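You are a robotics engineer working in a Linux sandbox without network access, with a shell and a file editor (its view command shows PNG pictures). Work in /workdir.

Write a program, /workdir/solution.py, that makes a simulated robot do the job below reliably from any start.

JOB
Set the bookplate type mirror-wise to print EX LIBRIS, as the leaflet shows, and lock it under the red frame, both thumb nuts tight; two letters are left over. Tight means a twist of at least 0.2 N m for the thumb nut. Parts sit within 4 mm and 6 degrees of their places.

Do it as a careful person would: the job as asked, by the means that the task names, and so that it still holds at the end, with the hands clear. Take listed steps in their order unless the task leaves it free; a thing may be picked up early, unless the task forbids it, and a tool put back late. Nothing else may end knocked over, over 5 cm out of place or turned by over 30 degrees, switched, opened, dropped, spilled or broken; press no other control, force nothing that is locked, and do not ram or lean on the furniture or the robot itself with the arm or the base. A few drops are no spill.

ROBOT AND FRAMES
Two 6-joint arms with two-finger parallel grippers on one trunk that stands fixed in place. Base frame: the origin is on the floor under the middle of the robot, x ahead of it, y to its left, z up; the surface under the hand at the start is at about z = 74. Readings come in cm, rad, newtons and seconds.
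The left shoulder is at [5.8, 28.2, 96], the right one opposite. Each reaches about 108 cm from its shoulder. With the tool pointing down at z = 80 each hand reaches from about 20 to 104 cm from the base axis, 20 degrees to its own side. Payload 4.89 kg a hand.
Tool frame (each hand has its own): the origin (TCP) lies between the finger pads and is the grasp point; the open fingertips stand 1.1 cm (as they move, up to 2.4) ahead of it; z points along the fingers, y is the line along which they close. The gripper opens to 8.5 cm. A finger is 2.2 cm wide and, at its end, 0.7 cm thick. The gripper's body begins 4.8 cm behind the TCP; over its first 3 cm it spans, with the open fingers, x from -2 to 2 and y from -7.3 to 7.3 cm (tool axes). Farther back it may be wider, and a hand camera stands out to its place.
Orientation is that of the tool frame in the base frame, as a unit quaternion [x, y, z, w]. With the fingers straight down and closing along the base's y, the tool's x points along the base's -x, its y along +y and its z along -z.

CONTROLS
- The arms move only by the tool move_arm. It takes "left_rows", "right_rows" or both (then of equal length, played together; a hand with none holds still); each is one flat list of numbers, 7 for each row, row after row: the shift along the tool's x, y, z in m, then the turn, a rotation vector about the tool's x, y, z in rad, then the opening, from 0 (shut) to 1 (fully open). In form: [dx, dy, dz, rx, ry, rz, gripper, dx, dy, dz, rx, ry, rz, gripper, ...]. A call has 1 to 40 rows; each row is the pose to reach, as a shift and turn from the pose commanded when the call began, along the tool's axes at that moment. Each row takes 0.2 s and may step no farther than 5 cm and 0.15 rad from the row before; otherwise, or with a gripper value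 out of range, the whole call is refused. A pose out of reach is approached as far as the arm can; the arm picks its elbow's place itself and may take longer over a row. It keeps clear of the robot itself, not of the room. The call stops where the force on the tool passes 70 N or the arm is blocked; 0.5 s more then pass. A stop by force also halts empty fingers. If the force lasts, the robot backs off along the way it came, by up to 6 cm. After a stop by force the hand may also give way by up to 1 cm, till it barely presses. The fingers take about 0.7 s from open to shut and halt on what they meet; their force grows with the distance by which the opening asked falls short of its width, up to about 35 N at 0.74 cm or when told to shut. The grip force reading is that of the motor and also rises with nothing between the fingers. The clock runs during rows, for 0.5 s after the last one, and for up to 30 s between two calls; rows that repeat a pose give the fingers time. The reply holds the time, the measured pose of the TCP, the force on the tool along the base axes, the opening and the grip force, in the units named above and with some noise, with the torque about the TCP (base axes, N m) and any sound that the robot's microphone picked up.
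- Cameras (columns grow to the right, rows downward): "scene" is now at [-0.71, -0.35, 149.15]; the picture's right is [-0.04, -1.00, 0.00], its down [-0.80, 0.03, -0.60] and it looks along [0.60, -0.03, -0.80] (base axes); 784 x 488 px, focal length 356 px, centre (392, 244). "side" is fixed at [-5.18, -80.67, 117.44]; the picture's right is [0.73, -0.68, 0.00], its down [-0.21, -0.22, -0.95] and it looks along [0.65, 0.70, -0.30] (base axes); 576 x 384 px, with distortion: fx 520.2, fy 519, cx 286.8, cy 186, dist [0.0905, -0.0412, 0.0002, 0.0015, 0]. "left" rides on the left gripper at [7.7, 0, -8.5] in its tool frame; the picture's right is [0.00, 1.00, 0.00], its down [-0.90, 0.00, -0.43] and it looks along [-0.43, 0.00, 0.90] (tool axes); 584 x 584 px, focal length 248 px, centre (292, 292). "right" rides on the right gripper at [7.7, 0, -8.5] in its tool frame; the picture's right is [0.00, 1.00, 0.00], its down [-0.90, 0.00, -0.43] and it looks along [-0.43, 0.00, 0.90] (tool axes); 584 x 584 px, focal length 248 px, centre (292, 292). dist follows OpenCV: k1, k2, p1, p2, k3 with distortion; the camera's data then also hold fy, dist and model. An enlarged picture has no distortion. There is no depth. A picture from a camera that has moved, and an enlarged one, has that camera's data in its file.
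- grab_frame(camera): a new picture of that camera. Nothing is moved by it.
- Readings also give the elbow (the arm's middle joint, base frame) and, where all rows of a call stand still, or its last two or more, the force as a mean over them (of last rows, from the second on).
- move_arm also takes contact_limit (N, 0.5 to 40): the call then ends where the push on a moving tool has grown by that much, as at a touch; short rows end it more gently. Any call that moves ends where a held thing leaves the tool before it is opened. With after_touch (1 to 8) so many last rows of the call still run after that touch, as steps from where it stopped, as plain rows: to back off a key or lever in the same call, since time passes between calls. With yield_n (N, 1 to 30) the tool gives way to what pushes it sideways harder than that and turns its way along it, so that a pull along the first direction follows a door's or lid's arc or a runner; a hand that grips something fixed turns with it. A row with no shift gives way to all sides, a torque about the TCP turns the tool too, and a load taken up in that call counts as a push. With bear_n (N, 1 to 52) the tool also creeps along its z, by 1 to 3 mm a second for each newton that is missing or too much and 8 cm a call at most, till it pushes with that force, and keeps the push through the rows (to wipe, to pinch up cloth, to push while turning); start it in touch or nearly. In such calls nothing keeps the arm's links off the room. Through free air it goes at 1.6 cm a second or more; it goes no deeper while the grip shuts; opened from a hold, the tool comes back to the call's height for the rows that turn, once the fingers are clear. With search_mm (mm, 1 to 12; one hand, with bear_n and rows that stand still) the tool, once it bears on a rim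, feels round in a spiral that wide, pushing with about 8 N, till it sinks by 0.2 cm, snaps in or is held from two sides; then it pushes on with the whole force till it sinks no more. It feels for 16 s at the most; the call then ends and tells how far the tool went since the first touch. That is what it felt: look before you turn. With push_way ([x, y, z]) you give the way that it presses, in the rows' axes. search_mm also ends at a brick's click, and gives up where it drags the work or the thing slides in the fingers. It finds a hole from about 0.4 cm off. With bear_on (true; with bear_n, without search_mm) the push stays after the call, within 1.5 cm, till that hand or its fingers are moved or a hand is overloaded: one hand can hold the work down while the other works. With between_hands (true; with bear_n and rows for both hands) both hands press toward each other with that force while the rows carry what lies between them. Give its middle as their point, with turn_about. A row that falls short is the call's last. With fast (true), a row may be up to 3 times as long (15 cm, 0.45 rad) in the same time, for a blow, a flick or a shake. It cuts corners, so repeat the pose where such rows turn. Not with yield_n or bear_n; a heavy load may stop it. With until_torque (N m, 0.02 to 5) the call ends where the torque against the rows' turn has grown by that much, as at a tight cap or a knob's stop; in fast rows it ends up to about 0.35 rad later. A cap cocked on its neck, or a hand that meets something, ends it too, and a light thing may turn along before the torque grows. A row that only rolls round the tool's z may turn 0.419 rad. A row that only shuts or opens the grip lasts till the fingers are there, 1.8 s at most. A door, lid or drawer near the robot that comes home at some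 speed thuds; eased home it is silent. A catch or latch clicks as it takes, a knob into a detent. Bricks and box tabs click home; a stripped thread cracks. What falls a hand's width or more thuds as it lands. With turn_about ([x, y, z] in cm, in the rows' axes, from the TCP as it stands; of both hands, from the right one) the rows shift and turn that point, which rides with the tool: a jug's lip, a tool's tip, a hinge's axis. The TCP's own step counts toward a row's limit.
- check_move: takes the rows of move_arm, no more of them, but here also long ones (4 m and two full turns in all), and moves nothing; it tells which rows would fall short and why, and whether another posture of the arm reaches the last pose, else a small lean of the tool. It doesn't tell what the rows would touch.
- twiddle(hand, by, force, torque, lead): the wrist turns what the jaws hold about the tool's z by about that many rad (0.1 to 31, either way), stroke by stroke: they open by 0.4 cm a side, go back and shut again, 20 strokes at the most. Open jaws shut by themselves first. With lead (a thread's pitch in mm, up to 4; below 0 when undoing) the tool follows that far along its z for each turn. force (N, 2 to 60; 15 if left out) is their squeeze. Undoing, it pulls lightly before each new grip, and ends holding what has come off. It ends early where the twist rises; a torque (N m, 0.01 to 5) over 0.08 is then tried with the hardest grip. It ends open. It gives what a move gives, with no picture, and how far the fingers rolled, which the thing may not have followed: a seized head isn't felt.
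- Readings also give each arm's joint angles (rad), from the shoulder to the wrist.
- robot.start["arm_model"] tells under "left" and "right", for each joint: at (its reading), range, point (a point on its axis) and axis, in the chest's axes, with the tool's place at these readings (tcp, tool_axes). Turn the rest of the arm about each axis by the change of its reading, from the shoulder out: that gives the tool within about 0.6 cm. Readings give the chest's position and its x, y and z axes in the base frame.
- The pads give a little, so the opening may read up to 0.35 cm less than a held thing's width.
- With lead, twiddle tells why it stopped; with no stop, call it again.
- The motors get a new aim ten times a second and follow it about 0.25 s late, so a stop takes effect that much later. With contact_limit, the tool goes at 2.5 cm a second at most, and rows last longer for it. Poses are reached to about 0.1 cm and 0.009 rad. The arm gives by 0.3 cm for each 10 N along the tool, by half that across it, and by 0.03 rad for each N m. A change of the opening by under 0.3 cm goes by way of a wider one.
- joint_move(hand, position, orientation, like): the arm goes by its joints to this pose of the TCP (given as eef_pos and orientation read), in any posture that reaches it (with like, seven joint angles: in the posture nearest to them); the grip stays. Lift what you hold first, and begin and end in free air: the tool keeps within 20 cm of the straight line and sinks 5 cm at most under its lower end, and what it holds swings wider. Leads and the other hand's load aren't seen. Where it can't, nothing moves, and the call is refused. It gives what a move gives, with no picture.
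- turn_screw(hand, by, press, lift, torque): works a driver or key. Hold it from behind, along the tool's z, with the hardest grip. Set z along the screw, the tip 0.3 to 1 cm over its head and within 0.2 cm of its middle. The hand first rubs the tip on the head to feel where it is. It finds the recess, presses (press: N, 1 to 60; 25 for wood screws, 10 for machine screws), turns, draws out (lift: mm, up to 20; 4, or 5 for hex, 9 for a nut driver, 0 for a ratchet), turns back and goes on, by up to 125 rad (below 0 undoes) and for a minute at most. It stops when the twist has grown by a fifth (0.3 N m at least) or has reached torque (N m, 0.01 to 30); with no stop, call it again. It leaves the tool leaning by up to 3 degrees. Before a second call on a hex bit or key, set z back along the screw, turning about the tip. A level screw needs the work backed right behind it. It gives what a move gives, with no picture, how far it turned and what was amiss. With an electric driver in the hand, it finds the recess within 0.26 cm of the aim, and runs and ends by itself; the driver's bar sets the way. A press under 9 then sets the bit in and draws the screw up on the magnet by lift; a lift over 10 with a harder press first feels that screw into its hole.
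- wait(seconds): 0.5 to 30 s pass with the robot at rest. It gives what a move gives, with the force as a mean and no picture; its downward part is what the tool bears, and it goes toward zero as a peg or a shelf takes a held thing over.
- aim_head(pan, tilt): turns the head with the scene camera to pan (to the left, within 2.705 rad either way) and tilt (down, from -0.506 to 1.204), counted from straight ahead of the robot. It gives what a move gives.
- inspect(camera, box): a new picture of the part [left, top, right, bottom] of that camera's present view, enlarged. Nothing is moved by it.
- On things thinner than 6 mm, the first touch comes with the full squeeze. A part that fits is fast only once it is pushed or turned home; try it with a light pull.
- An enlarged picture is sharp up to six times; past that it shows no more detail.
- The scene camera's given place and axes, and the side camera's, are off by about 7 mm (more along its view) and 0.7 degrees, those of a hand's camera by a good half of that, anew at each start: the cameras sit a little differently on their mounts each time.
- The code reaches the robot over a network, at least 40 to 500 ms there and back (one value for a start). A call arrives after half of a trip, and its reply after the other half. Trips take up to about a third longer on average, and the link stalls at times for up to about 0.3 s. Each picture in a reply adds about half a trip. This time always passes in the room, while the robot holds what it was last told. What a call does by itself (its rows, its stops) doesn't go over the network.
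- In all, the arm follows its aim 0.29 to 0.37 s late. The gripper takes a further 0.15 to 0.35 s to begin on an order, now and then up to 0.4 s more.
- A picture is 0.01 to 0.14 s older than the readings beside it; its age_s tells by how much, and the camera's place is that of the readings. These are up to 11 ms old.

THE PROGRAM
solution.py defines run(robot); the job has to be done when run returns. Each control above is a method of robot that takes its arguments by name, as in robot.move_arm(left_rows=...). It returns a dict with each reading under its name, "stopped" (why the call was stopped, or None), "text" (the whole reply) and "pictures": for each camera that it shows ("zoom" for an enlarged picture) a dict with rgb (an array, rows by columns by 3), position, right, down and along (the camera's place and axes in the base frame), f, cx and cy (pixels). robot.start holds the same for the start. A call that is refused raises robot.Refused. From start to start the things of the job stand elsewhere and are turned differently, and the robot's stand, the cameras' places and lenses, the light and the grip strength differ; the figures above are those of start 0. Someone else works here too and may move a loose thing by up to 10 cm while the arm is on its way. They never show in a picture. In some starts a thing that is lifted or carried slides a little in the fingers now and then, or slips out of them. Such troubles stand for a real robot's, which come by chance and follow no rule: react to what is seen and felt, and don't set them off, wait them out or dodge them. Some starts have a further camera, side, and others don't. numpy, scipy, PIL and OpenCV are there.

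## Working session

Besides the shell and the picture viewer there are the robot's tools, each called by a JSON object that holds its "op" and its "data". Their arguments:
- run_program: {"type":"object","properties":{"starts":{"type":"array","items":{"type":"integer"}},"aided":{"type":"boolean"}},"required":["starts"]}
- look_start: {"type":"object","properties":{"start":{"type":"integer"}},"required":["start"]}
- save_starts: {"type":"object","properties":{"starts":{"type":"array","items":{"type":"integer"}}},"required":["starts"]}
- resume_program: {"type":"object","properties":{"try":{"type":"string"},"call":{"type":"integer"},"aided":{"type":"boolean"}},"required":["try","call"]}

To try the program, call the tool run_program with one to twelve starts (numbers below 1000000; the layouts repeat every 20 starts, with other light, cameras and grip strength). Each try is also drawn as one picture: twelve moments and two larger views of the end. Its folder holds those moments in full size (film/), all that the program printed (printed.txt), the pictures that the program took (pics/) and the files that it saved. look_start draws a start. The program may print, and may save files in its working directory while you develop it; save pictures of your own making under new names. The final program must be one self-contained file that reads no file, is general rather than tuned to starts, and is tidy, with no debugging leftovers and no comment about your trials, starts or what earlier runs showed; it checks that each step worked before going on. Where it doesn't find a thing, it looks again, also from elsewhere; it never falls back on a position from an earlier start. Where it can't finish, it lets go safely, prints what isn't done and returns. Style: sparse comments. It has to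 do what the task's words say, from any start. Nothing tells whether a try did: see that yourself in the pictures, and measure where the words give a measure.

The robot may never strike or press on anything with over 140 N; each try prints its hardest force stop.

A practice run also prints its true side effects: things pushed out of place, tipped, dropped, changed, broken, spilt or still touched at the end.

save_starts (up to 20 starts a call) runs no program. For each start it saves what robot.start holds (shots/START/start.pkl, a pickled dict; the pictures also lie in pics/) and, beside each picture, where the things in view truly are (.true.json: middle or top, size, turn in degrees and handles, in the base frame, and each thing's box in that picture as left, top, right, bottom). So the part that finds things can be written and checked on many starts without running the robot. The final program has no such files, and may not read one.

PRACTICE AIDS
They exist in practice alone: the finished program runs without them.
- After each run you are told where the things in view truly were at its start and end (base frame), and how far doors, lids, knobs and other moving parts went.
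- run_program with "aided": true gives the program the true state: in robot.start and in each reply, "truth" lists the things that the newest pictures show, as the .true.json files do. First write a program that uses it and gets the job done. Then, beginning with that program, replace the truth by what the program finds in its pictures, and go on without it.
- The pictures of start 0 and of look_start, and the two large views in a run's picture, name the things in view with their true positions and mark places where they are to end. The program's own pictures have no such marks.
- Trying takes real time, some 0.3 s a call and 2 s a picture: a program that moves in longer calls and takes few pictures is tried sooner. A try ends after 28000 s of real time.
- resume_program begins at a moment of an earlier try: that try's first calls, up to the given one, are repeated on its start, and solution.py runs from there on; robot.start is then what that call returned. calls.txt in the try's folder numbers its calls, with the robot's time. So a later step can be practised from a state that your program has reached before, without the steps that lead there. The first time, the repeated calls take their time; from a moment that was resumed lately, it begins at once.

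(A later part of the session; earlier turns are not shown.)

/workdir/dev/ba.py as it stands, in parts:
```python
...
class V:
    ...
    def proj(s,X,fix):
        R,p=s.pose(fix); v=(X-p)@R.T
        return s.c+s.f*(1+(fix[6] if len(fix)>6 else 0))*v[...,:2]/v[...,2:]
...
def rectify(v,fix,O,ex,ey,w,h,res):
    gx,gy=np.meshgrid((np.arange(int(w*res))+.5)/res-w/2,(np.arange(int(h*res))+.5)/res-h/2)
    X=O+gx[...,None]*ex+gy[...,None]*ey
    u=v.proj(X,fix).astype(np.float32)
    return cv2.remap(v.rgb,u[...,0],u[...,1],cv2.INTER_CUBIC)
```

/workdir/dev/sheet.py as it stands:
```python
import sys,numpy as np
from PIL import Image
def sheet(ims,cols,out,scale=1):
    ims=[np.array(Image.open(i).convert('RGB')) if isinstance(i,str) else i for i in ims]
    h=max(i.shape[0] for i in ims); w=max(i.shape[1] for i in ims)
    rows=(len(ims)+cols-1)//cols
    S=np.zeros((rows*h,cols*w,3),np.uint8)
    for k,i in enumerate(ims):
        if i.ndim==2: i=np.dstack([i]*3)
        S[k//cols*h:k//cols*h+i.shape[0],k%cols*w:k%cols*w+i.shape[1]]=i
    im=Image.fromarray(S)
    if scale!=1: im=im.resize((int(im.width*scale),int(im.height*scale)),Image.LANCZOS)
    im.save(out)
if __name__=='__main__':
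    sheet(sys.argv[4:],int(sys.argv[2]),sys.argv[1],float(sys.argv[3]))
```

```bash
cd /workdir; cat runs/005_start0/printed.txt
```

```text
right go [48.88 -9.8  88.67] err [ 0.13  -0.04  -0.182] [-0.004  0.002  0.   ] stop None w 8.51 F [0.1, 0.0, -0.8] t 2.0 real 2.1
    2.0 [49.01, -9.84, 88.49] [0.0, 1.0, -0.002, -0.001] [0.391, 0.269, 0.0, 1.969, 2.236, 1.573, 0.391] [-0.02, 0.0, 96.0]
    3.1 [49.04, -9.85, 88.52] [0.0, 1.0, 0.0, 0.0] [0.389, 0.267, 0.0, 1.97, 2.239, 1.571, 0.389] [-0.02, 0.0, 96.0]
    4.2 [49.04, -9.85, 88.51] [0.0, 1.0, 0.0, 0.0] [0.389, 0.267, 0.0, 1.97, 2.239, 1.571, 0.389] [-0.02, 0.0, 96.0]
    5.2 [49.04, -9.85, 88.51] [0.0, 1.0, 0.0, 0.0] [0.389, 0.267, 0.0, 1.97, 2.239, 1.571, 0.389] [-0.02, 0.0, 96.0]
    6.2 [49.04, -9.85, 88.51] [0.0, 1.0, 0.0, 0.0] [0.389, 0.267, 0.0, 1.97, 2.239, 1.571, 0.389] [-0.02, 0.0, 96.0]
    7.2 [49.04, -9.85, 88.51] [0.0, 1.0, 0.0, 0.0] [0.389, 0.267, 0.0, 1.97, 2.239, 1.571, 0.389] [-0.02, 0.0, 96.0]
right go [54.74 -9.8  88.53] err [-0.18   0.01   0.117] [ 0.0004 -0.0005  0.002 ] stop None w 8.51 F [0.4, 0.4, -0.6] t 8.7 real 1.7
    8.7 [54.56, -9.79, 88.65] [-0.001, 0.976, 0.0, -0.218] [0.3, 0.538, 0.0, 1.506, 1.621, 1.445, 0.271] [0.0, 0.01, 96.0]
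    9.8 [54.53, -9.81, 88.66] [-0.001, 0.976, -0.001, -0.219] [0.3, 0.538, 0.0, 1.506, 1.62, 1.445, 0.272] [-0.02, 0.0, 96.0]
    10.8 [54.53, -9.82, 88.66] [-0.001, 0.976, -0.001, -0.219] [0.3, 0.538, 0.0, 1.506, 1.62, 1.445, 0.272] [-0.02, 0.0, 96.0]
    11.9 [54.54, -9.82, 88.66] [-0.001, 0.976, -0.001, -0.219] [0.3, 0.538, 0.0, 1.506, 1.62, 1.445, 0.272] [-0.02, 0.0, 96.0]
    12.9 [54.54, -9.82, 88.66] [-0.001, 0.976, -0.001, -0.219] [0.3, 0.538, 0.0, 1.506, 1.62, 1.445, 0.272] [-0.02, 0.0, 96.0]
    13.8 [54.54, -9.82, 88.66] [-0.001, 0.976, -0.001, -0.219] [0.3, 0.538, 0.0, 1.506, 1.62, 1.445, 0.272] [-0.02, 0.0, 96.0]
right go [ 51.49 -17.34  86.61] err [0.056 0.153 0.058] [ 0.0031 -0.0094 -0.0026] stop None w 8.51 F [-0.1, 0.2, -0.1] t 17.1 real 3.2
    17.1 [51.55, -17.19, 86.67] [-0.692, 0.693, 0.138, 0.145] [0.044, 0.222, 0.0, 2.173, 2.424, 1.169, -1.52] [-0.02, 0.0, 96.0]
    18.3 [51.54, -17.19, 86.67] [-0.692, 0.694, 0.139, 0.144] [0.042, 0.222, 0.0, 2.173, 2.423, 1.169, -1.52] [-0.02, 0.0, 96.0]
    19.3 [51.54, -17.19, 86.67] [-0.692, 0.694, 0.139, 0.144] [0.042, 0.222, 0.0, 2.173, 2.423, 1.169, -1.52] [-0.02, 0.0, 96.0]
    20.4 [51.54, -17.19, 86.67] [-0.692, 0.694, 0.139, 0.144] [0.042, 0.222, 0.0, 2.173, 2.423, 1.169, -1.52] [-0.02, 0.0, 96.0]
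    21.4 [51.54, -17.19, 86.67] [-0.692, 0.694, 0.139, 0.144] [0.042, 0.222, 0.0, 2.173, 2.423, 1.169, -1.52] [-0.02, 0.0, 96.0]
    22.3 [51.54, -17.19, 86.67] [-0.692, 0.694, 0.139, 0.144] [0.042, 0.222, 0.0, 2.173, 2.423, 1.169, -1.52] [-0.02, 0.0, 96.0]
right go [51.5  -6.56 88.53] err [-0.013 -0.04  -0.103] [-0.0019  0.0055 -0.0004] stop None w 8.51 F [0.0, -0.1, 0.3] t 24.4 real 2.4
    24.4 [51.49, -6.6, 88.43] [-0.69, 0.69, -0.153, -0.157] [0.578, 0.494, 0.0, 1.63, 1.866, 1.934, -0.944] [-0.01, 0.01, 96.0]
    25.6 [51.48, -6.64, 88.44] [-0.689, 0.691, -0.153, -0.157] [0.578, 0.494, 0.0, 1.63, 1.866, 1.934, -0.946] [-0.02, 0.0, 96.0]
    26.6 [51.48, -6.64, 88.44] [-0.689, 0.691, -0.153, -0.157] [0.578, 0.494, 0.0, 1.63, 1.866, 1.934, -0.946] [-0.02, 0.0, 96.0]
    27.7 [51.48, -6.64, 88.44] [-0.689, 0.691, -0.153, -0.157] [0.578, 0.494, 0.0, 1.63, 1.866, 1.934, -0.946] [-0.02, 0.0, 96.0]
    28.7 [51.48, -6.64, 88.44] [-0.689, 0.691, -0.153, -0.157] [0.578, 0.494, 0.0, 1.63, 1.866, 1.934, -0.946] [-0.02, 0.0, 96.0]
    29.6 [51.48, -6.64, 88.44] [-0.689, 0.691, -0.153, -0.157] [0.578, 0.494, 0.0, 1.63, 1.866, 1.934, -0.946] [-0.02, 0.0, 96.0]
right go [48.88 -9.8  88.67] err [0.03  0.07  0.088] [0.004 0.    0.002] stop None w 8.51 F [0.1, -0.2, 0.5] t 32.8 real 2.4
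    32.8 [48.91, -9.73, 88.76] [-0.001, 1.0, 0.002, 0.0] [0.391, 0.262, 0.0, 1.97, 2.236, 1.567, 0.389] [-0.02, 0.0, 96.0]
    33.9 [48.91, -9.72, 88.75] [-0.001, 1.0, 0.002, 0.0] [0.391, 0.262, 0.0, 1.97, 2.234, 1.567, 0.391] [-0.02, 0.0, 96.0]
    35.0 [48.91, -9.72, 88.76] [-0.001, 1.0, 0.002, 0.0] [0.391, 0.262, 0.0, 1.97, 2.234, 1.567, 0.391] [-0.02, 0.0, 96.0]
    36.0 [48.91, -9.72, 88.76] [-0.001, 1.0, 0.002, 0.0] [0.391, 0.262, 0.0, 1.97, 2.234, 1.567, 0.391] [-0.02, 0.0, 96.0]
    37.0 [48.91, -9.72, 88.76] [-0.001, 1.0, 0.002, 0.0] [0.391, 0.262, 0.0, 1.97, 2.234, 1.567, 0.391] [-0.02, 0.0, 96.0]
    37.9 [48.91, -9.72, 88.76] [-0.001, 1.0, 0.002, 0.0] [0.391, 0.262, 0.0, 1.97, 2.234, 1.567, 0.391] [-0.02, 0.0, 96.0]
0.001    38.9 [48.8, -9.73, 88.78] [-0.001, 1.0, 0.002, 0.0] [0.393, 0.26, 0.0, 1.972, 2.234, 1.567, 0.391] [-0.02, 0.0, 96.0]
0.001    39.8 [48.81, -9.83, 88.77] [-0.001, 1.0, 0.002, 0.0] [0.391, 0.26, 0.0, 1.974, 2.234, 1.567, 0.389] [-0.02, 0.0, 96.0]
0.001    40.7 [48.63, -9.8, 88.76] [-0.001, 1.0, 0.002, 0.0] [0.393, 0.257, 0.0, 1.977, 2.236, 1.567, 0.391] [-0.02, 0.0, 96.0]
0.001    41.6 [48.51, -9.82, 88.76] [-0.001, 1.0, 0.002, 0.0] [0.393, 0.255, 0.0, 1.979, 2.236, 1.567, 0.391] [-0.02, 0.0, 96.0]
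0.001    42.5 [48.43, -9.8, 88.78] [-0.001, 1.0, 0.002, 0.0] [0.393, 0.253, 0.0, 1.983, 2.238, 1.567, 0.393] [-0.02, 0.0, 96.0]
0.001    43.4 [48.33, -9.8, 88.8] [-0.001, 1.0, 0.002, 0.0] [0.394, 0.251, 0.0, 1.984, 2.238, 1.567, 0.393] [-0.02, 0.0, 96.0]
-0.001    44.3 [48.34, -9.8, 88.8] [-0.001, 1.0, 0.002, 0.0] [0.394, 0.251, 0.0, 1.984, 2.238, 1.567, 0.393] [-0.02, 0.0, 96.0]
-0.001    45.2 [48.46, -9.8, 88.77] [-0.001, 1.0, 0.002, 0.0] [0.393, 0.253, 0.0, 1.983, 2.236, 1.567, 0.393] [-0.02, 0.0, 96.0]
-0.001    46.1 [48.54, -9.8, 88.77] [-0.001, 1.0, 0.002, 0.0] [0.393, 0.255, 0.0, 1.979, 2.236, 1.567, 0.391] [-0.02, 0.0, 96.0]
-0.001    47.1 [48.7, -9.82, 88.78] [-0.001, 1.0, 0.002, 0.0] [0.391, 0.258, 0.0, 1.976, 2.234, 1.567, 0.391] [-0.02, 0.0, 96.0]
-0.001    48.0 [48.81, -9.81, 88.68] [-0.001, 1.0, 0.002, 0.0] [0.391, 0.262, 0.0, 1.974, 2.238, 1.567, 0.389] [-0.02, 0.0, 96.0]
-0.001    48.9 [48.91, -9.81, 88.67] [-0.001, 1.0, 0.002, 0.0] [0.389, 0.264, 0.0, 1.972, 2.236, 1.567, 0.389] [-0.02, 0.0, 96.0]
0.0003    49.8 [48.91, -9.81, 88.67] [-0.001, 1.0, 0.002, 0.0] [0.389, 0.264, 0.0, 1.972, 2.236, 1.567, 0.389] [-0.02, 0.0, 96.0]
0.0003    50.7 [48.91, -9.81, 88.67] [-0.001, 1.0, 0.002, 0.0] [0.389, 0.264, 0.0, 1.972, 2.236, 1.567, 0.389] [-0.02, 0.0, 96.0]
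0.0003    51.6 [48.81, -9.82, 88.66] [-0.001, 1.0, 0.002, 0.0] [0.391, 0.262, 0.0, 1.976, 2.238, 1.567, 0.389] [-0.02, 0.0, 96.0]
0.0003    52.5 [48.81, -9.82, 88.66] [-0.001, 1.0, 0.002, 0.0] [0.391, 0.262, 0.0, 1.976, 2.238, 1.567, 0.389] [-0.02, 0.0, 96.0]
0.0003    53.4 [48.81, -9.82, 88.66] [-0.001, 1.0, 0.002, 0.0] [0.391, 0.262, 0.0, 1.976, 2.238, 1.567, 0.389] [-0.02, 0.0, 96.0]
0.0003    54.4 [48.71, -9.82, 88.75] [-0.001, 1.0, 0.002, 0.0] [0.391, 0.258, 0.0, 1.976, 2.236, 1.567, 0.391] [-0.02, 0.0, 96.0]
0.01    55.3 [47.69, -9.8, 88.73] [-0.001, 1.0, 0.002, 0.0] [0.4, 0.243, 0.0, 1.998, 2.243, 1.569, 0.398] [-0.02, 0.0, 96.0]
-0.01    56.2 [48.68, -9.9, 88.76] [-0.001, 1.0, 0.002, -0.001] [0.389, 0.257, 0.0, 1.977, 2.234, 1.567, 0.389] [-0.02, 0.0, 96.0]
0.01    57.1 [47.75, -9.87, 88.73] [-0.001, 1.0, 0.002, 0.0] [0.398, 0.243, 0.0, 1.998, 2.243, 1.569, 0.396] [-0.02, 0.0, 96.0]
-0.01    58.0 [48.7, -9.91, 88.77] [-0.001, 1.0, 0.002, 0.0] [0.389, 0.257, 0.0, 1.977, 2.234, 1.567, 0.389] [-0.01, 0.0, 96.0]
0.01    58.9 [47.74, -9.86, 88.73] [-0.001, 1.0, 0.002, 0.0] [0.398, 0.241, 0.0, 1.998, 2.243, 1.569, 0.396] [-0.02, 0.0, 96.0]
-0.01    59.8 [48.72, -9.89, 88.75] [-0.001, 1.0, 0.002, -0.001] [0.389, 0.257, 0.0, 1.977, 2.234, 1.567, 0.389] [-0.01, 0.0, 96.0]
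```

```bash
cd /workdir; cat > /tmp/f.py <<'EOF'
import sys; sys.path.insert(0,'dev')
from ba import *
np.set_printoptions(suppress=True,precision=4,linewidth=200)
L=pickle.load(open('runs/004_start0/log.pkl','rb'))
for h in('left','right'):
    D=[d for d in L if d['cam']==h]
    A=np.vstack([np.hstack([d['tool'][1],np.eye(3)]) for d in D]); b=np.hstack([d['position']-d['tool'][0] for d in D])
    s=np.linalg.lstsq(A,b,rcond=None)[0]; print(h,s,np.std(A@s-b))
    CR=np.array([[0,1,0],[-0.9032,0,-0.4293],[-0.4293,0,0.9032]])
    def res(x): return np.hstack([Rot.from_matrix((V(d).R0.T@Rot.from_rotvec(x[:3]).as_matrix()@CR)@d['tool'][1].T@Rot.from_rotvec(x[3:]).as_matrix()).as_rotvec() for d in D])
    r=least_squares(res,np.zeros(6)); print(r.x,np.std(r.fun))
for s in range(20):
    st=pickle.load(open(f'shots/{s}/start.pkl','rb'))
    print(s,*[np.array(st['pictures'][h]['position'])-st[h+'_eef_pos'] for h in('left','right')],*[st['pictures'][h]['right'] for h in('left','right')],st['left_orientation'],st['right_orientation'], *[np.array(st['arm_model'][h]['tcp'])+st['chest position']-st[h+'_eef_pos'] for h in('left','right')])
EOF
python3 /tmp/f.py
```

```text
left [ 7.6908 -0.0077 -8.5     0.0599  0.0761 -0.0908] 0.016199859500114447
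[ 0.001   0.0002 -0.0002 -0.0007 -0.0012  0.0002] 0.0006881234743483752
right [ 7.6915 -0.0095 -8.4929 -0.1387 -0.0584  0.0049] 0.017070220168816336
[ 0.001  -0.0004  0.0001 -0.0001 -0.0009  0.0008] 0.0007460014938568828
0 [-7.64  0.1   8.4 ] [-7.82 -0.09  8.49] [0.0006 1.     0.0005] [0.0006 1.     0.0006] [0.0, 1.0, 0.0, 0.0] [0.0, 1.0, 0.0, 0.0] [-0.02  0.02  0.  ] [-0.01 -0.02  0.01]
1 [-7.74 -0.09  8.42] [-7.54  0.13  8.48] [-0.001   1.      0.0001] [-0.0011  1.      0.0002] [0.0, 1.0, 0.0, 0.0] [0.0, 1.0, 0.0, 0.0] [0.01 0.   0.01] [ 0.01  0.   -0.01]
2 [-7.64 -0.07  8.43] [-7.66  0.12  8.46] [ 0.0003  1.     -0.0001] [ 0.0004  1.     -0.0001] [0.0, 1.0, 0.0, 0.0] [0.0, 1.0, 0.0, 0.0] [ 0.02 -0.03  0.01] [ 0.01 -0.02 -0.02]
3 [-7.66 -0.04  8.42] [-7.7   0.11  8.48] [-0.0015  1.     -0.0003] [-0.0012  1.     -0.0001] [0.0, 1.0, 0.0, 0.0] [0.0, 1.0, 0.0, 0.0] [0.   0.   0.01] [0.01 0.   0.02]
4 [-7.69 -0.06  8.42] [-7.63  0.14  8.49] [-0.0015  1.     -0.0009] [-0.0011  1.     -0.0002] [0.0, 1.0, 0.0, 0.0] [0.0, 1.0, 0.0, 0.0] [-0.01 -0.01  0.04] [0.   0.01 0.03]
5 [-7.65 -0.09  8.43] [-7.67  0.17  8.49] [0.0008 1.     0.0005] [0.0011 1.     0.0007] [0.0, 1.0, 0.0, 0.0] [0.0, 1.0, 0.0, 0.0] [ 0.   -0.04  0.  ] [-0.01 -0.02  0.  ]
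6 [-7.69  0.06  8.41] [-7.73 -0.1   8.48] [-0.0025  1.     -0.0003] [-0.0021  1.     -0.0005] [0.0, 1.0, 0.0, 0.0] [0.0, 1.0, 0.0, 0.0] [-0.02 -0.03  0.  ] [-0.01 -0.01  0.01]
7 [-7.7   0.12  8.39] [-7.73 -0.17  8.48] [ 0.0011  1.     -0.001 ] [ 0.0008  1.     -0.0008] [0.0, 1.0, 0.0, 0.0] [0.0, 1.0, 0.0, 0.0] [0.   0.01 0.  ] [-0.01  0.   -0.02]
8 [-7.64  0.07  8.42] [-7.82 -0.1   8.47] [-0.001   1.      0.0009] [-0.0012  1.      0.0008] [0.0, 1.0, 0.0, 0.0] [0.0, 1.0, 0.0, 0.0] [ 0.02 -0.01  0.  ] [ 0.02 -0.   -0.01]
9 [-7.76  0.02  8.38] [-7.6  -0.15  8.49] [ 0.0001  1.     -0.0004] [ 0.      1.     -0.0003] [0.0, 1.0, 0.0, 0.0] [0.0, 1.0, 0.0, 0.0] [ 0.01 -0.05 -0.02] [-0.02 -0.02 -0.02]
10 [-7.66  0.07  8.4 ] [-7.8  -0.06  8.52] [ 0.0012  1.     -0.0004] [ 0.0012  1.     -0.0001] [0.0, 1.0, 0.0, 0.0] [0.0, 1.0, 0.0, 0.0] [-0.03  0.   -0.01] [-0.   -0.01  0.03]
11 [-7.64 -0.08  8.43] [-7.69  0.11  8.48] [ 0.0005  1.     -0.0003] [0.0001 1.     0.0006] [0.0, 1.0, 0.0, 0.0] [0.0, 1.0, 0.0, 0.0] [ 0.04 -0.04  0.02] [ 0.02 -0.05  0.  ]
12 [-7.7  -0.09  8.43] [-7.56  0.1   8.47] [-0.0013  1.     -0.0007] [-0.0012  1.      0.0004] [0.0, 1.0, 0.0, 0.0] [0.0, 1.0, 0.001, 0.0] [ 0.01 -0.02  0.  ] [ 0.    0.   -0.01]
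13 [-7.58 -0.03  8.41] [-7.75  0.1   8.49] [-0.0003  1.      0.002 ] [0.0001 1.     0.0019] [0.0, 1.0, 0.0, 0.0] [0.0, 1.0, 0.0, 0.0] [ 0.03  0.   -0.02] [0.01 0.01 0.  ]
14 [-7.57  0.    8.4 ] [-7.81  0.06  8.51] [0.0006 1.     0.0005] [0.0004 1.     0.0008] [0.0, 1.0, 0.0, 0.0] [0.0, 1.0, 0.0, 0.0] [0.02 0.   0.  ] [ 0.   -0.01  0.  ]
15 [-7.63 -0.06  8.39] [-7.78  0.12  8.49] [ 0.0001  1.     -0.0017] [ 0.0003  1.     -0.0015] [0.0, 1.0, 0.0, 0.0] [0.0, 1.0, 0.0, 0.0] [-0.01 -0.02  0.02] [ 0.01 -0.02  0.01]
16 [-7.64  0.06  8.39] [-7.8  -0.09  8.44] [-0.0017  1.      0.0007] [-0.0016  1.      0.0011] [0.0, 1.0, 0.0, 0.0] [0.0, 1.0, 0.0, 0.0] [-0.01  0.   -0.01] [ 0.   -0.01  0.  ]
17 [-7.74  0.    8.42] [-7.55 -0.05  8.49] [-0.0008  1.     -0.0019] [-0.0007  1.     -0.0015] [0.0, 1.0, 0.0, 0.0] [0.0, 1.0, 0.0, 0.0] [0.03 0.01 0.  ] [0.02 0.02 0.  ]
18 [-7.78 -0.05  8.41] [-7.52  0.02  8.49] [-0.0004  1.     -0.001 ] [-0.0009  1.     -0.0014] [0.0, 1.0, 0.0, 0.0] [0.0, 1.0, 0.0, 0.0] [0.01 0.02 0.02] [-0.    0.01 -0.01]
19 [-7.77 -0.01  8.42] [-7.58 -0.09  8.47] [ 0.0011  1.     -0.0016] [ 0.0014  1.     -0.0016] [0.0, 1.0, 0.0, 0.0] [0.0, 1.0, 0.0, 0.0] [ 0.01 -0.03  0.  ] [-0.    0.   -0.01]
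```

```bash
cd /workdir; cat > dev/bedfit.py <<'EOF'
import sys; sys.path.insert(0,'dev')
from ba import *
from scipy.ndimage import map_coordinates,gaussian_filter
np.set_printoptions(suppress=True,precision=4,linewidth=200)
def Rz(a): return Rot.from_rotvec([0,0,a]).as_matrix()
S0=np.array([[a,b,c] for a in(-1,1) for b in(-1,1) for c in(0,1)],float)
def world(x,S): return (S*x[4:7])@Rz(x[3]).T+x[:3]
def sil(x,v,fix):
    u=v.proj(world(x,S0),fix)
    hull=cv2.convexHull(u.astype(np.float32),returnPoints=False)[:,0]
    out=[]
    for i,j in zip(hull,np.roll(hull,-1)):
        n=int(np.linalg.norm(u[i]-u[j])/6)
        if n<3: continue
        t=u[j]-u[i]; t/=np.linalg.norm(t); nn=np.array([t[1],-t[0]])
        if nn@(u[i]-u.mean(0))<0: nn=-nn
        for k in range(1,n): out.append((S0[i]+(S0[j]-S0[i])*k/n,nn))
    return np.array([o[0] for o in out]),np.array([o[1] for o in out])
def fit(vs,x,free=np.ones(14,bool)):
    for v in vs: v.g=gaussian_filter(v.rgb.astype(float).mean(2),0.8)
    fix=np.zeros(7)
    for it,rng in enumerate([30,20,10,5,3,3]):
        obs=[]
        for v in vs:
            S,N=sil(x,v,fix); u=v.proj(world(x,S),fix)
            k=(u>rng+2).all(1)&(u<582-rng).all(1); S,N,u=S[k],N[k],u[k]
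            t=np.arange(-rng,rng+.1,0.5); q=u[:,None]+t[None,:,None]*N[:,None]
            g=np.gradient(map_coordinates(v.g,[q[...,1],q[...,0]],order=3),axis=1)
            i=np.clip(g.argmax(1),1,len(t)-2); r=np.arange(len(i))
            a,b,c=g[r,i-1],g[r,i],g[r,i+1]; off=t[i]+0.5*np.clip(0.5*(a-c)/(a-2*b+c-1e-9),-1,1)
            k=b>2
            obs.append((S[k],N[k],(u+off[:,None]*N)[k]))
        p0=np.r_[x,fix]
        def res(q):
            p=p0.copy(); p[free]=q
            return np.concatenate([((v.proj(world(p[:7],S),p[7:])-m)*N).sum(1) for v,(S,N,m) in zip(vs,obs)])
        r=least_squares(res,p0[free],loss='cauchy',f_scale=max(rng/6,0.5),x_scale=np.array([1,1,1,.05,1,1,1,1,1,1,.05,.05,.05,.05])[free])
        p0[free]=r.x; x,fix=p0[:7],p0[7:]
    print(x,fix,np.median(abs(r.fun)))
    print([round(float(np.median(abs(((v.proj(world(x,S),fix)-m)*N).sum(1)))),2) for v,(S,N,m) in zip(vs,obs)])
    return x,fix,obs
CR=np.array([[0,1,0],[-0.9032,0,-0.4293],[-0.4293,0,0.9032]])
def retool(v):
    v.p0=v.d['tool'][0]+(v.R0.T@CR)@np.array([7.69,0,-8.5]); return v
if __name__=='__main__':
    x0=np.array([51.5,-9.8,74,np.radians(2),11.6,3.5,1.8]); fr=np.ones(14,bool); fr[13]=0
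    L=pickle.load(open('runs/005_start0/log.pkl','rb'))
    L4=pickle.load(open('runs/004_start0/log.pkl','rb'))
    for tag in('bed0','bed1'):
        print(tag); fit([V(d) for d in L if d['tag']==tag],x0,fr)
        fit([retool(V(d)) for d in L if d['tag']==tag],x0,fr)
    print('all'); x,fix,obs=fit([retool(V(d)) for d in L+L4 if d['tag'] in('bed','bed end','bed1')],x0,fr)
    fit([V(d) for d in L+L4 if d['tag'] in('bed','bed end','bed1')],x0,fr)
    pickle.dump((x,fix),open('/tmp/bedfit.pkl','wb'))
EOF
python3 dev/bedfit.py
```

```text
bed0
[51.2889 -9.9007 74.5144  0.0274  9.9512  3.0033  1.6189] [-0.2883 -0.2     3.9338 -0.0077 -0.0003 -0.0048  0.    ] 0.14373805347619495
[0.19, 0.1, 0.19, 0.12, 0.23]
[51.4601 -9.8268 74.3328  0.0287 10.7507  3.2439  1.7446] [-0.3096 -0.1961  2.4428 -0.0086 -0.0004 -0.0034  0.    ] 0.1312245600127111
[0.11, 0.2, 0.12, 0.11, 0.14]
bed1
[51.3004 -9.905  74.3301  0.0273 11.2299  3.3888  1.8252] [-0.305  -0.2274  1.4195 -0.0083  0.0005 -0.0048  0.    ] 0.17032001124526036
[0.16, 0.14, 0.19, 0.11, 0.24]
[51.4619 -9.8402 74.2299  0.0313 11.4403  3.4522  1.8469] [-0.3569 -0.2039  1.0956 -0.0092 -0.0014 -0.0011  0.    ] 0.10625034483094603
[0.13, 0.14, 0.09, 0.1, 0.09]
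all
[51.457  -9.836  74.2581  0.0305 11.6096  3.5037  1.8394] [-0.3415 -0.1568  0.7206 -0.0111 -0.0009 -0.0021  0.    ] 0.22517648894647954
[0.25, 0.19, 0.52, 0.12, 0.1, 0.33, 0.37, 0.1, 0.47, 0.81, 0.53, 0.37, 0.12, 0.09, 0.16, 0.32, 0.11, 0.23, 0.14, 0.12]
[51.3069 -9.8903 74.2726  0.0317 11.5976  3.4969  1.845 ] [-0.3354 -0.1575  0.7258 -0.0114 -0.0012 -0.0007  0.    ] 0.2842462619439829
[0.23, 0.32, 0.21, 0.23, 0.26, 0.3, 0.83, 0.09, 0.62, 0.68, 1.52, 0.32, 0.33, 0.49, 0.11, 0.24, 0.28, 0.32, 0.27, 0.21]
```

```bash
cd /workdir; cat > /tmp/g.py <<'EOF'
import sys; sys.path.insert(0,'dev')
from bedfit import *
from sheet import sheet
L=pickle.load(open('runs/004_start0/log.pkl','rb'))
x,fix=pickle.load(open('/tmp/bedfit.pkl','rb'))
vs=[retool(V(d)) for d in L if d['tag']=='bed end']
R=Rz(x[3]); O=x[:3]
def loc(X): return (X-O)@R
print('stud top A',loc(tri(vs[:3],[(321,411),(899-584,518),(1617-1168,439)],fix)))
print('stud top B',loc(tri(vs[3:],[(320,718-584),(903-584,922-584),(1714-1168,777-584)],fix)))
print('boss top A',loc(tri(vs[:3],[(315,395),(897-584,435),(1527-1168,403)],fix)))
print('boss top B',loc(tri(vs[3:],[(316,746-584),(900-584,848-584),(1597-1168,775-584)],fix)))
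def onplane(v,u,z):
    p,d=v.ray(np.array(u,float),fix); return loc(p+d*(O[2]+z-p[2])/d[2])
H=x[6]
for u in[(206,222),(218,222),(398,215),(411,215),(72,229),(551,211)]: print(u,onplane(vs[0],u,H))
for u in[(220,361),(233,361),(402,356),(414,356)]: print(u,onplane(vs[3],u,H))
print('floor',loc(tri([vs[1],vs[3]],[(220,238),(236,374)],fix)))
ims=[]
for v,s in zip(vs,[1,1,1,-1,-1,-1]):
    ims.append(rectify(v,fix,O+R@[s*7.6,0,H],R[:,1],R[:,0],4,3,140))
sheet(ims,3,'my/s.png')
# floor corner in oblique views
for z in(1.0,1.1,1.2,1.3): print(z,onplane(vs[1],(220,238),z),onplane(vs[1],(394,233),z),onplane(vs[3],(236,375),z),onplane(vs[2],(1578-1168,215),z))
print('boss dia',onplane(vs[0],(254,395),3.2),onplane(vs[0],(377,395),3.2),'stud',onplane(vs[3],(294,134),5.0),onplane(vs[3],(347,134),5.0))
EOF
python3 /tmp/g.py
```

```text
stud top A [ 9.906  -0.0021  4.8537]
stud top B [-9.9218  0.0005  4.8405]
boss top A [ 9.8735 -0.0034  3.0588]
boss top B [-9.9244  0.0086  3.0174]
(206, 222) [ 7.5594 -1.488   1.8394]
(218, 222) [ 7.5651 -1.3142  1.8394]
(398, 215) [7.5626 1.2915 1.8394]
(411, 215) [7.5688 1.4794 1.8394]
(72, 229) [ 7.5842 -3.4387  1.8394]
(551, 211) [7.5852 3.4991 1.8394]
(220, 361) [-7.5648 -1.4946  1.8394]
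(233, 361) [-7.5581 -1.2952  1.8394]
(402, 356) [-7.5414  1.293   1.8394]
(414, 356) [-7.5352  1.4763  1.8394]
floor [-8.386   1.1768 34.3266]
1.0 [ 7.6546 -1.3435  1.    ] [7.6646 1.3175 1.    ] [-7.3306 -1.3075  1.    ] [7.5118 1.4741 1.    ]
1.1 [ 7.6066 -1.3341  1.1   ] [7.6165 1.3103 1.1   ] [-7.3339 -1.3018  1.1   ] [7.5037 1.4027 1.1   ]
1.2 [ 7.5586 -1.3247  1.2   ] [7.5685 1.3031 1.2   ] [-7.3373 -1.2962  1.2   ] [7.4957 1.3314 1.2   ]
1.3 [ 7.5106 -1.3153  1.3   ] [7.5204 1.2958 1.3   ] [-7.3407 -1.2906  1.3   ] [7.4876 1.26   1.3   ]
boss dia [ 9.8303 -0.8652  3.2   ] [9.8891 0.8766 3.2   ] stud [-9.8901 -0.3058  5.    ] [-9.87   0.278  5.   ]
```

View /workdir/my/s.png

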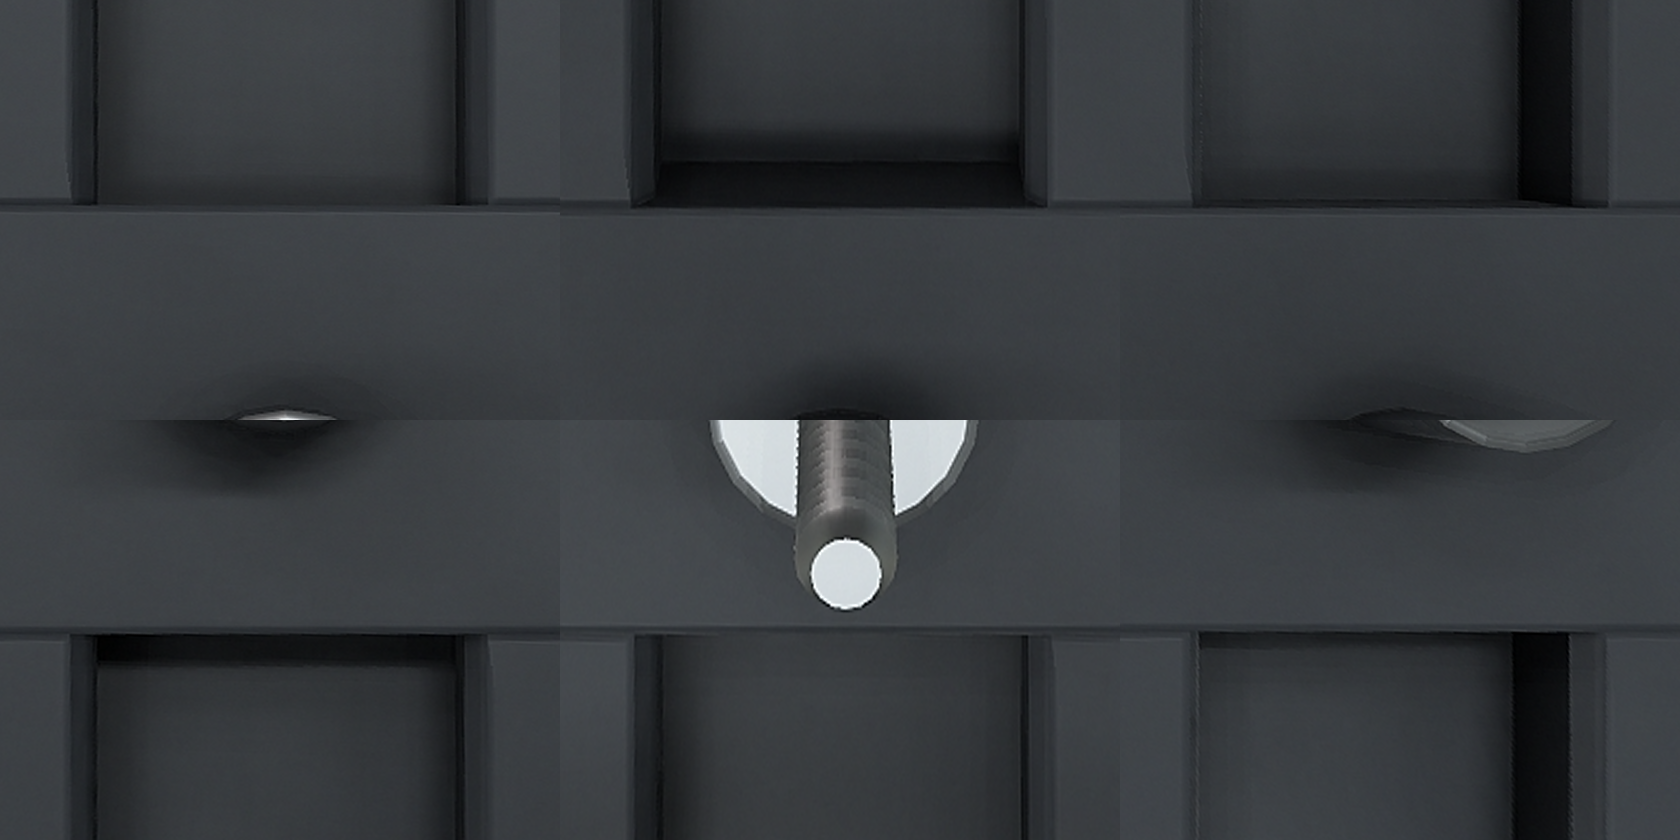

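```bash
cd /workdir; cat > /tmp/g.py <<'EOF'
import sys; sys.path.insert(0,'dev')
from bedfit import *
from sheet import sheet
L=pickle.load(open('runs/004_start0/log.pkl','rb'))
x,fix=pickle.load(open('/tmp/bedfit.pkl','rb'))
def s(u,col,row): return ((u[0]/0.75-584*col),(u[1]/0.75-584*row))
vs=[retool(V(d)) for d in L if d['tag']=='frame end']
A=tri(vs[:2],[s((156,1095),0,2),s((596,1135),1,2)],fix); B=tri(vs[2:],[s((1193,1080),2,2),s((1634,1119),3,2)],fix)
print(A,B,np.linalg.norm(A-B))
O=(A+B)/2; ex=(A-B)/np.linalg.norm(A-B); ex[2]=0; ey=np.cross([0,0,1],ex)
def grid(im,res,w,h):
    im=im.copy()
    for k in range(-20,21):
        c=(0,255,0) if k else (255,255,0)
        X=int(round(w*res/2+k*res/2)); Y=int(round(h*res/2+k*res/2))
        cv2.line(im,(X,0),(X,12),c); cv2.line(im,(0,Y),(12,Y),c)
    return im
ims=[]
for v,sg in zip(vs,[1,1,-1,-1]):
    ims.append(rectify(v,fix,O+sg*9*ex,sg*ex,-sg*ey,5.8,5.8,100))
vs=[retool(V(d)) for d in L if d['tag']=='nut']
N=tri(vs,[s((252,653),0,1),s((689,728),1,1),s((1046,675),2,1),s((1650,674),3,1)],fix); print(N)
for v in vs[:2]: ims.append(rectify(v,fix,N,np.array([1.,0,0]),np.array([0,-1.,0]),2.9,2.9,200))
sheet(ims,3,'my/s.png')
EOF
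python3 /tmp/g.py
```

```text
[ 65.7832 -51.2974  76.6712] [ 64.6343 -31.5621  76.579 ] 19.76894367030856
[ 51.5712 -33.6725  75.5508]
```

View /workdir/my/s.png

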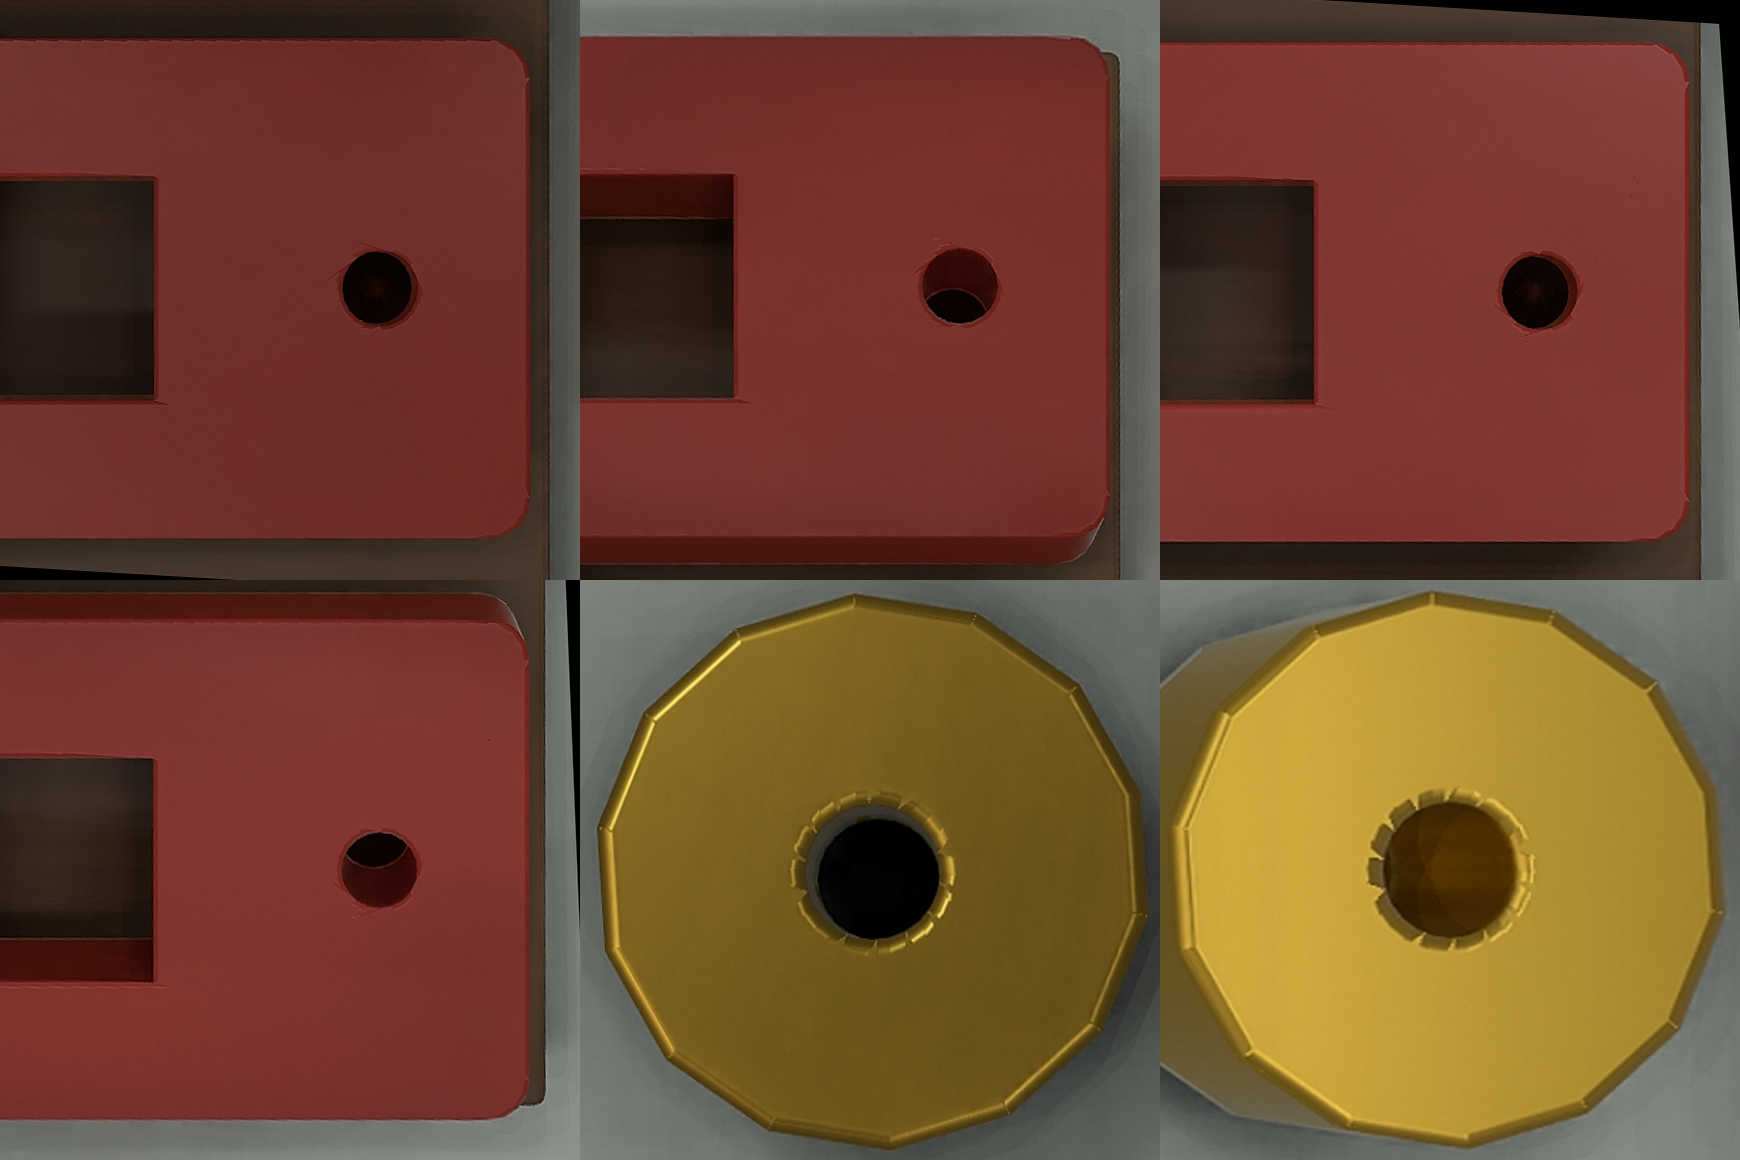

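```bash
cd /workdir; cat > /tmp/g.py <<'EOF'
import sys; sys.path.insert(0,'dev')
from bedfit import *
from sheet import sheet
L=pickle.load(open('runs/004_start0/log.pkl','rb'))
T=[t for t in pickle.load(open('shots/0/start.pkl','rb')).get('truth',[])] or None
import json
T=[t for t in json.load(open('shots/0/pics/000_scene.true.json'))['things'] if 'block' in t['name']]
vs=[retool(V(d)) for d in L[:33]]
# centroid of the dark glyph in three views against the true top centre gives a rough camera fix
def dark(v):
    g=cv2.GaussianBlur(v.rgb,(0,0),1.5).astype(float)
    m=((g.max(2)<62)&(abs(g[...,0]-g[...,2])<8)).astype(np.uint8)
    n,lab,st,ce=cv2.connectedComponentsWithStats(m)
    k=1+np.argmax(st[1:,4]/(1+np.linalg.norm(ce[1:]-292,axis=1)/100)**2); return lab==k,ce[k]
idx=[1,2,4,8]
def res(f):
    out=[]
    for i in idx:
        t=T[i]; X=np.array([*t['centre'][:2],t['foot_top_z'][1]-0.0])
        for j in range(3): out.append(vs[3*i+j].proj(X-[0,0,0.04*(j>0)],f)-C[3*i+j])
    return np.r_[np.ravel(out),f[3:]*2000]
C={3*i+j:dark(vs[3*i+j])[1] for i in idx for j in range(3)}
r=least_squares(res,np.zeros(6)); fix=r.x; print(fix,np.std(r.fun))
pickle.dump(fix,open('/tmp/lfix.pkl','wb'))
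ims=[]
for i,t in enumerate(T):
    a=np.radians(t['yaw']); ex=np.array([np.cos(a),np.sin(a),0]); ey=np.array([-ex[1],ex[0],0])
    if t['tilt']: 
        a=np.radians(-23); ex=np.array([np.cos(a),np.sin(a),0]); ey=np.array([-ex[1],ex[0],0])
    ims.append(rectify(vs[3*i],fix,np.array([*t['centre'][:2],t['foot_top_z'][1]]),ex,-ey,3.2,3.2,125))
sheet(ims,4,'my/s.png')
EOF
python3 /tmp/g.py
```

```text
[ 0.2964 -0.0944 -0.3845 -0.0031  0.0043 -0.0006] 18.53723380461574
```

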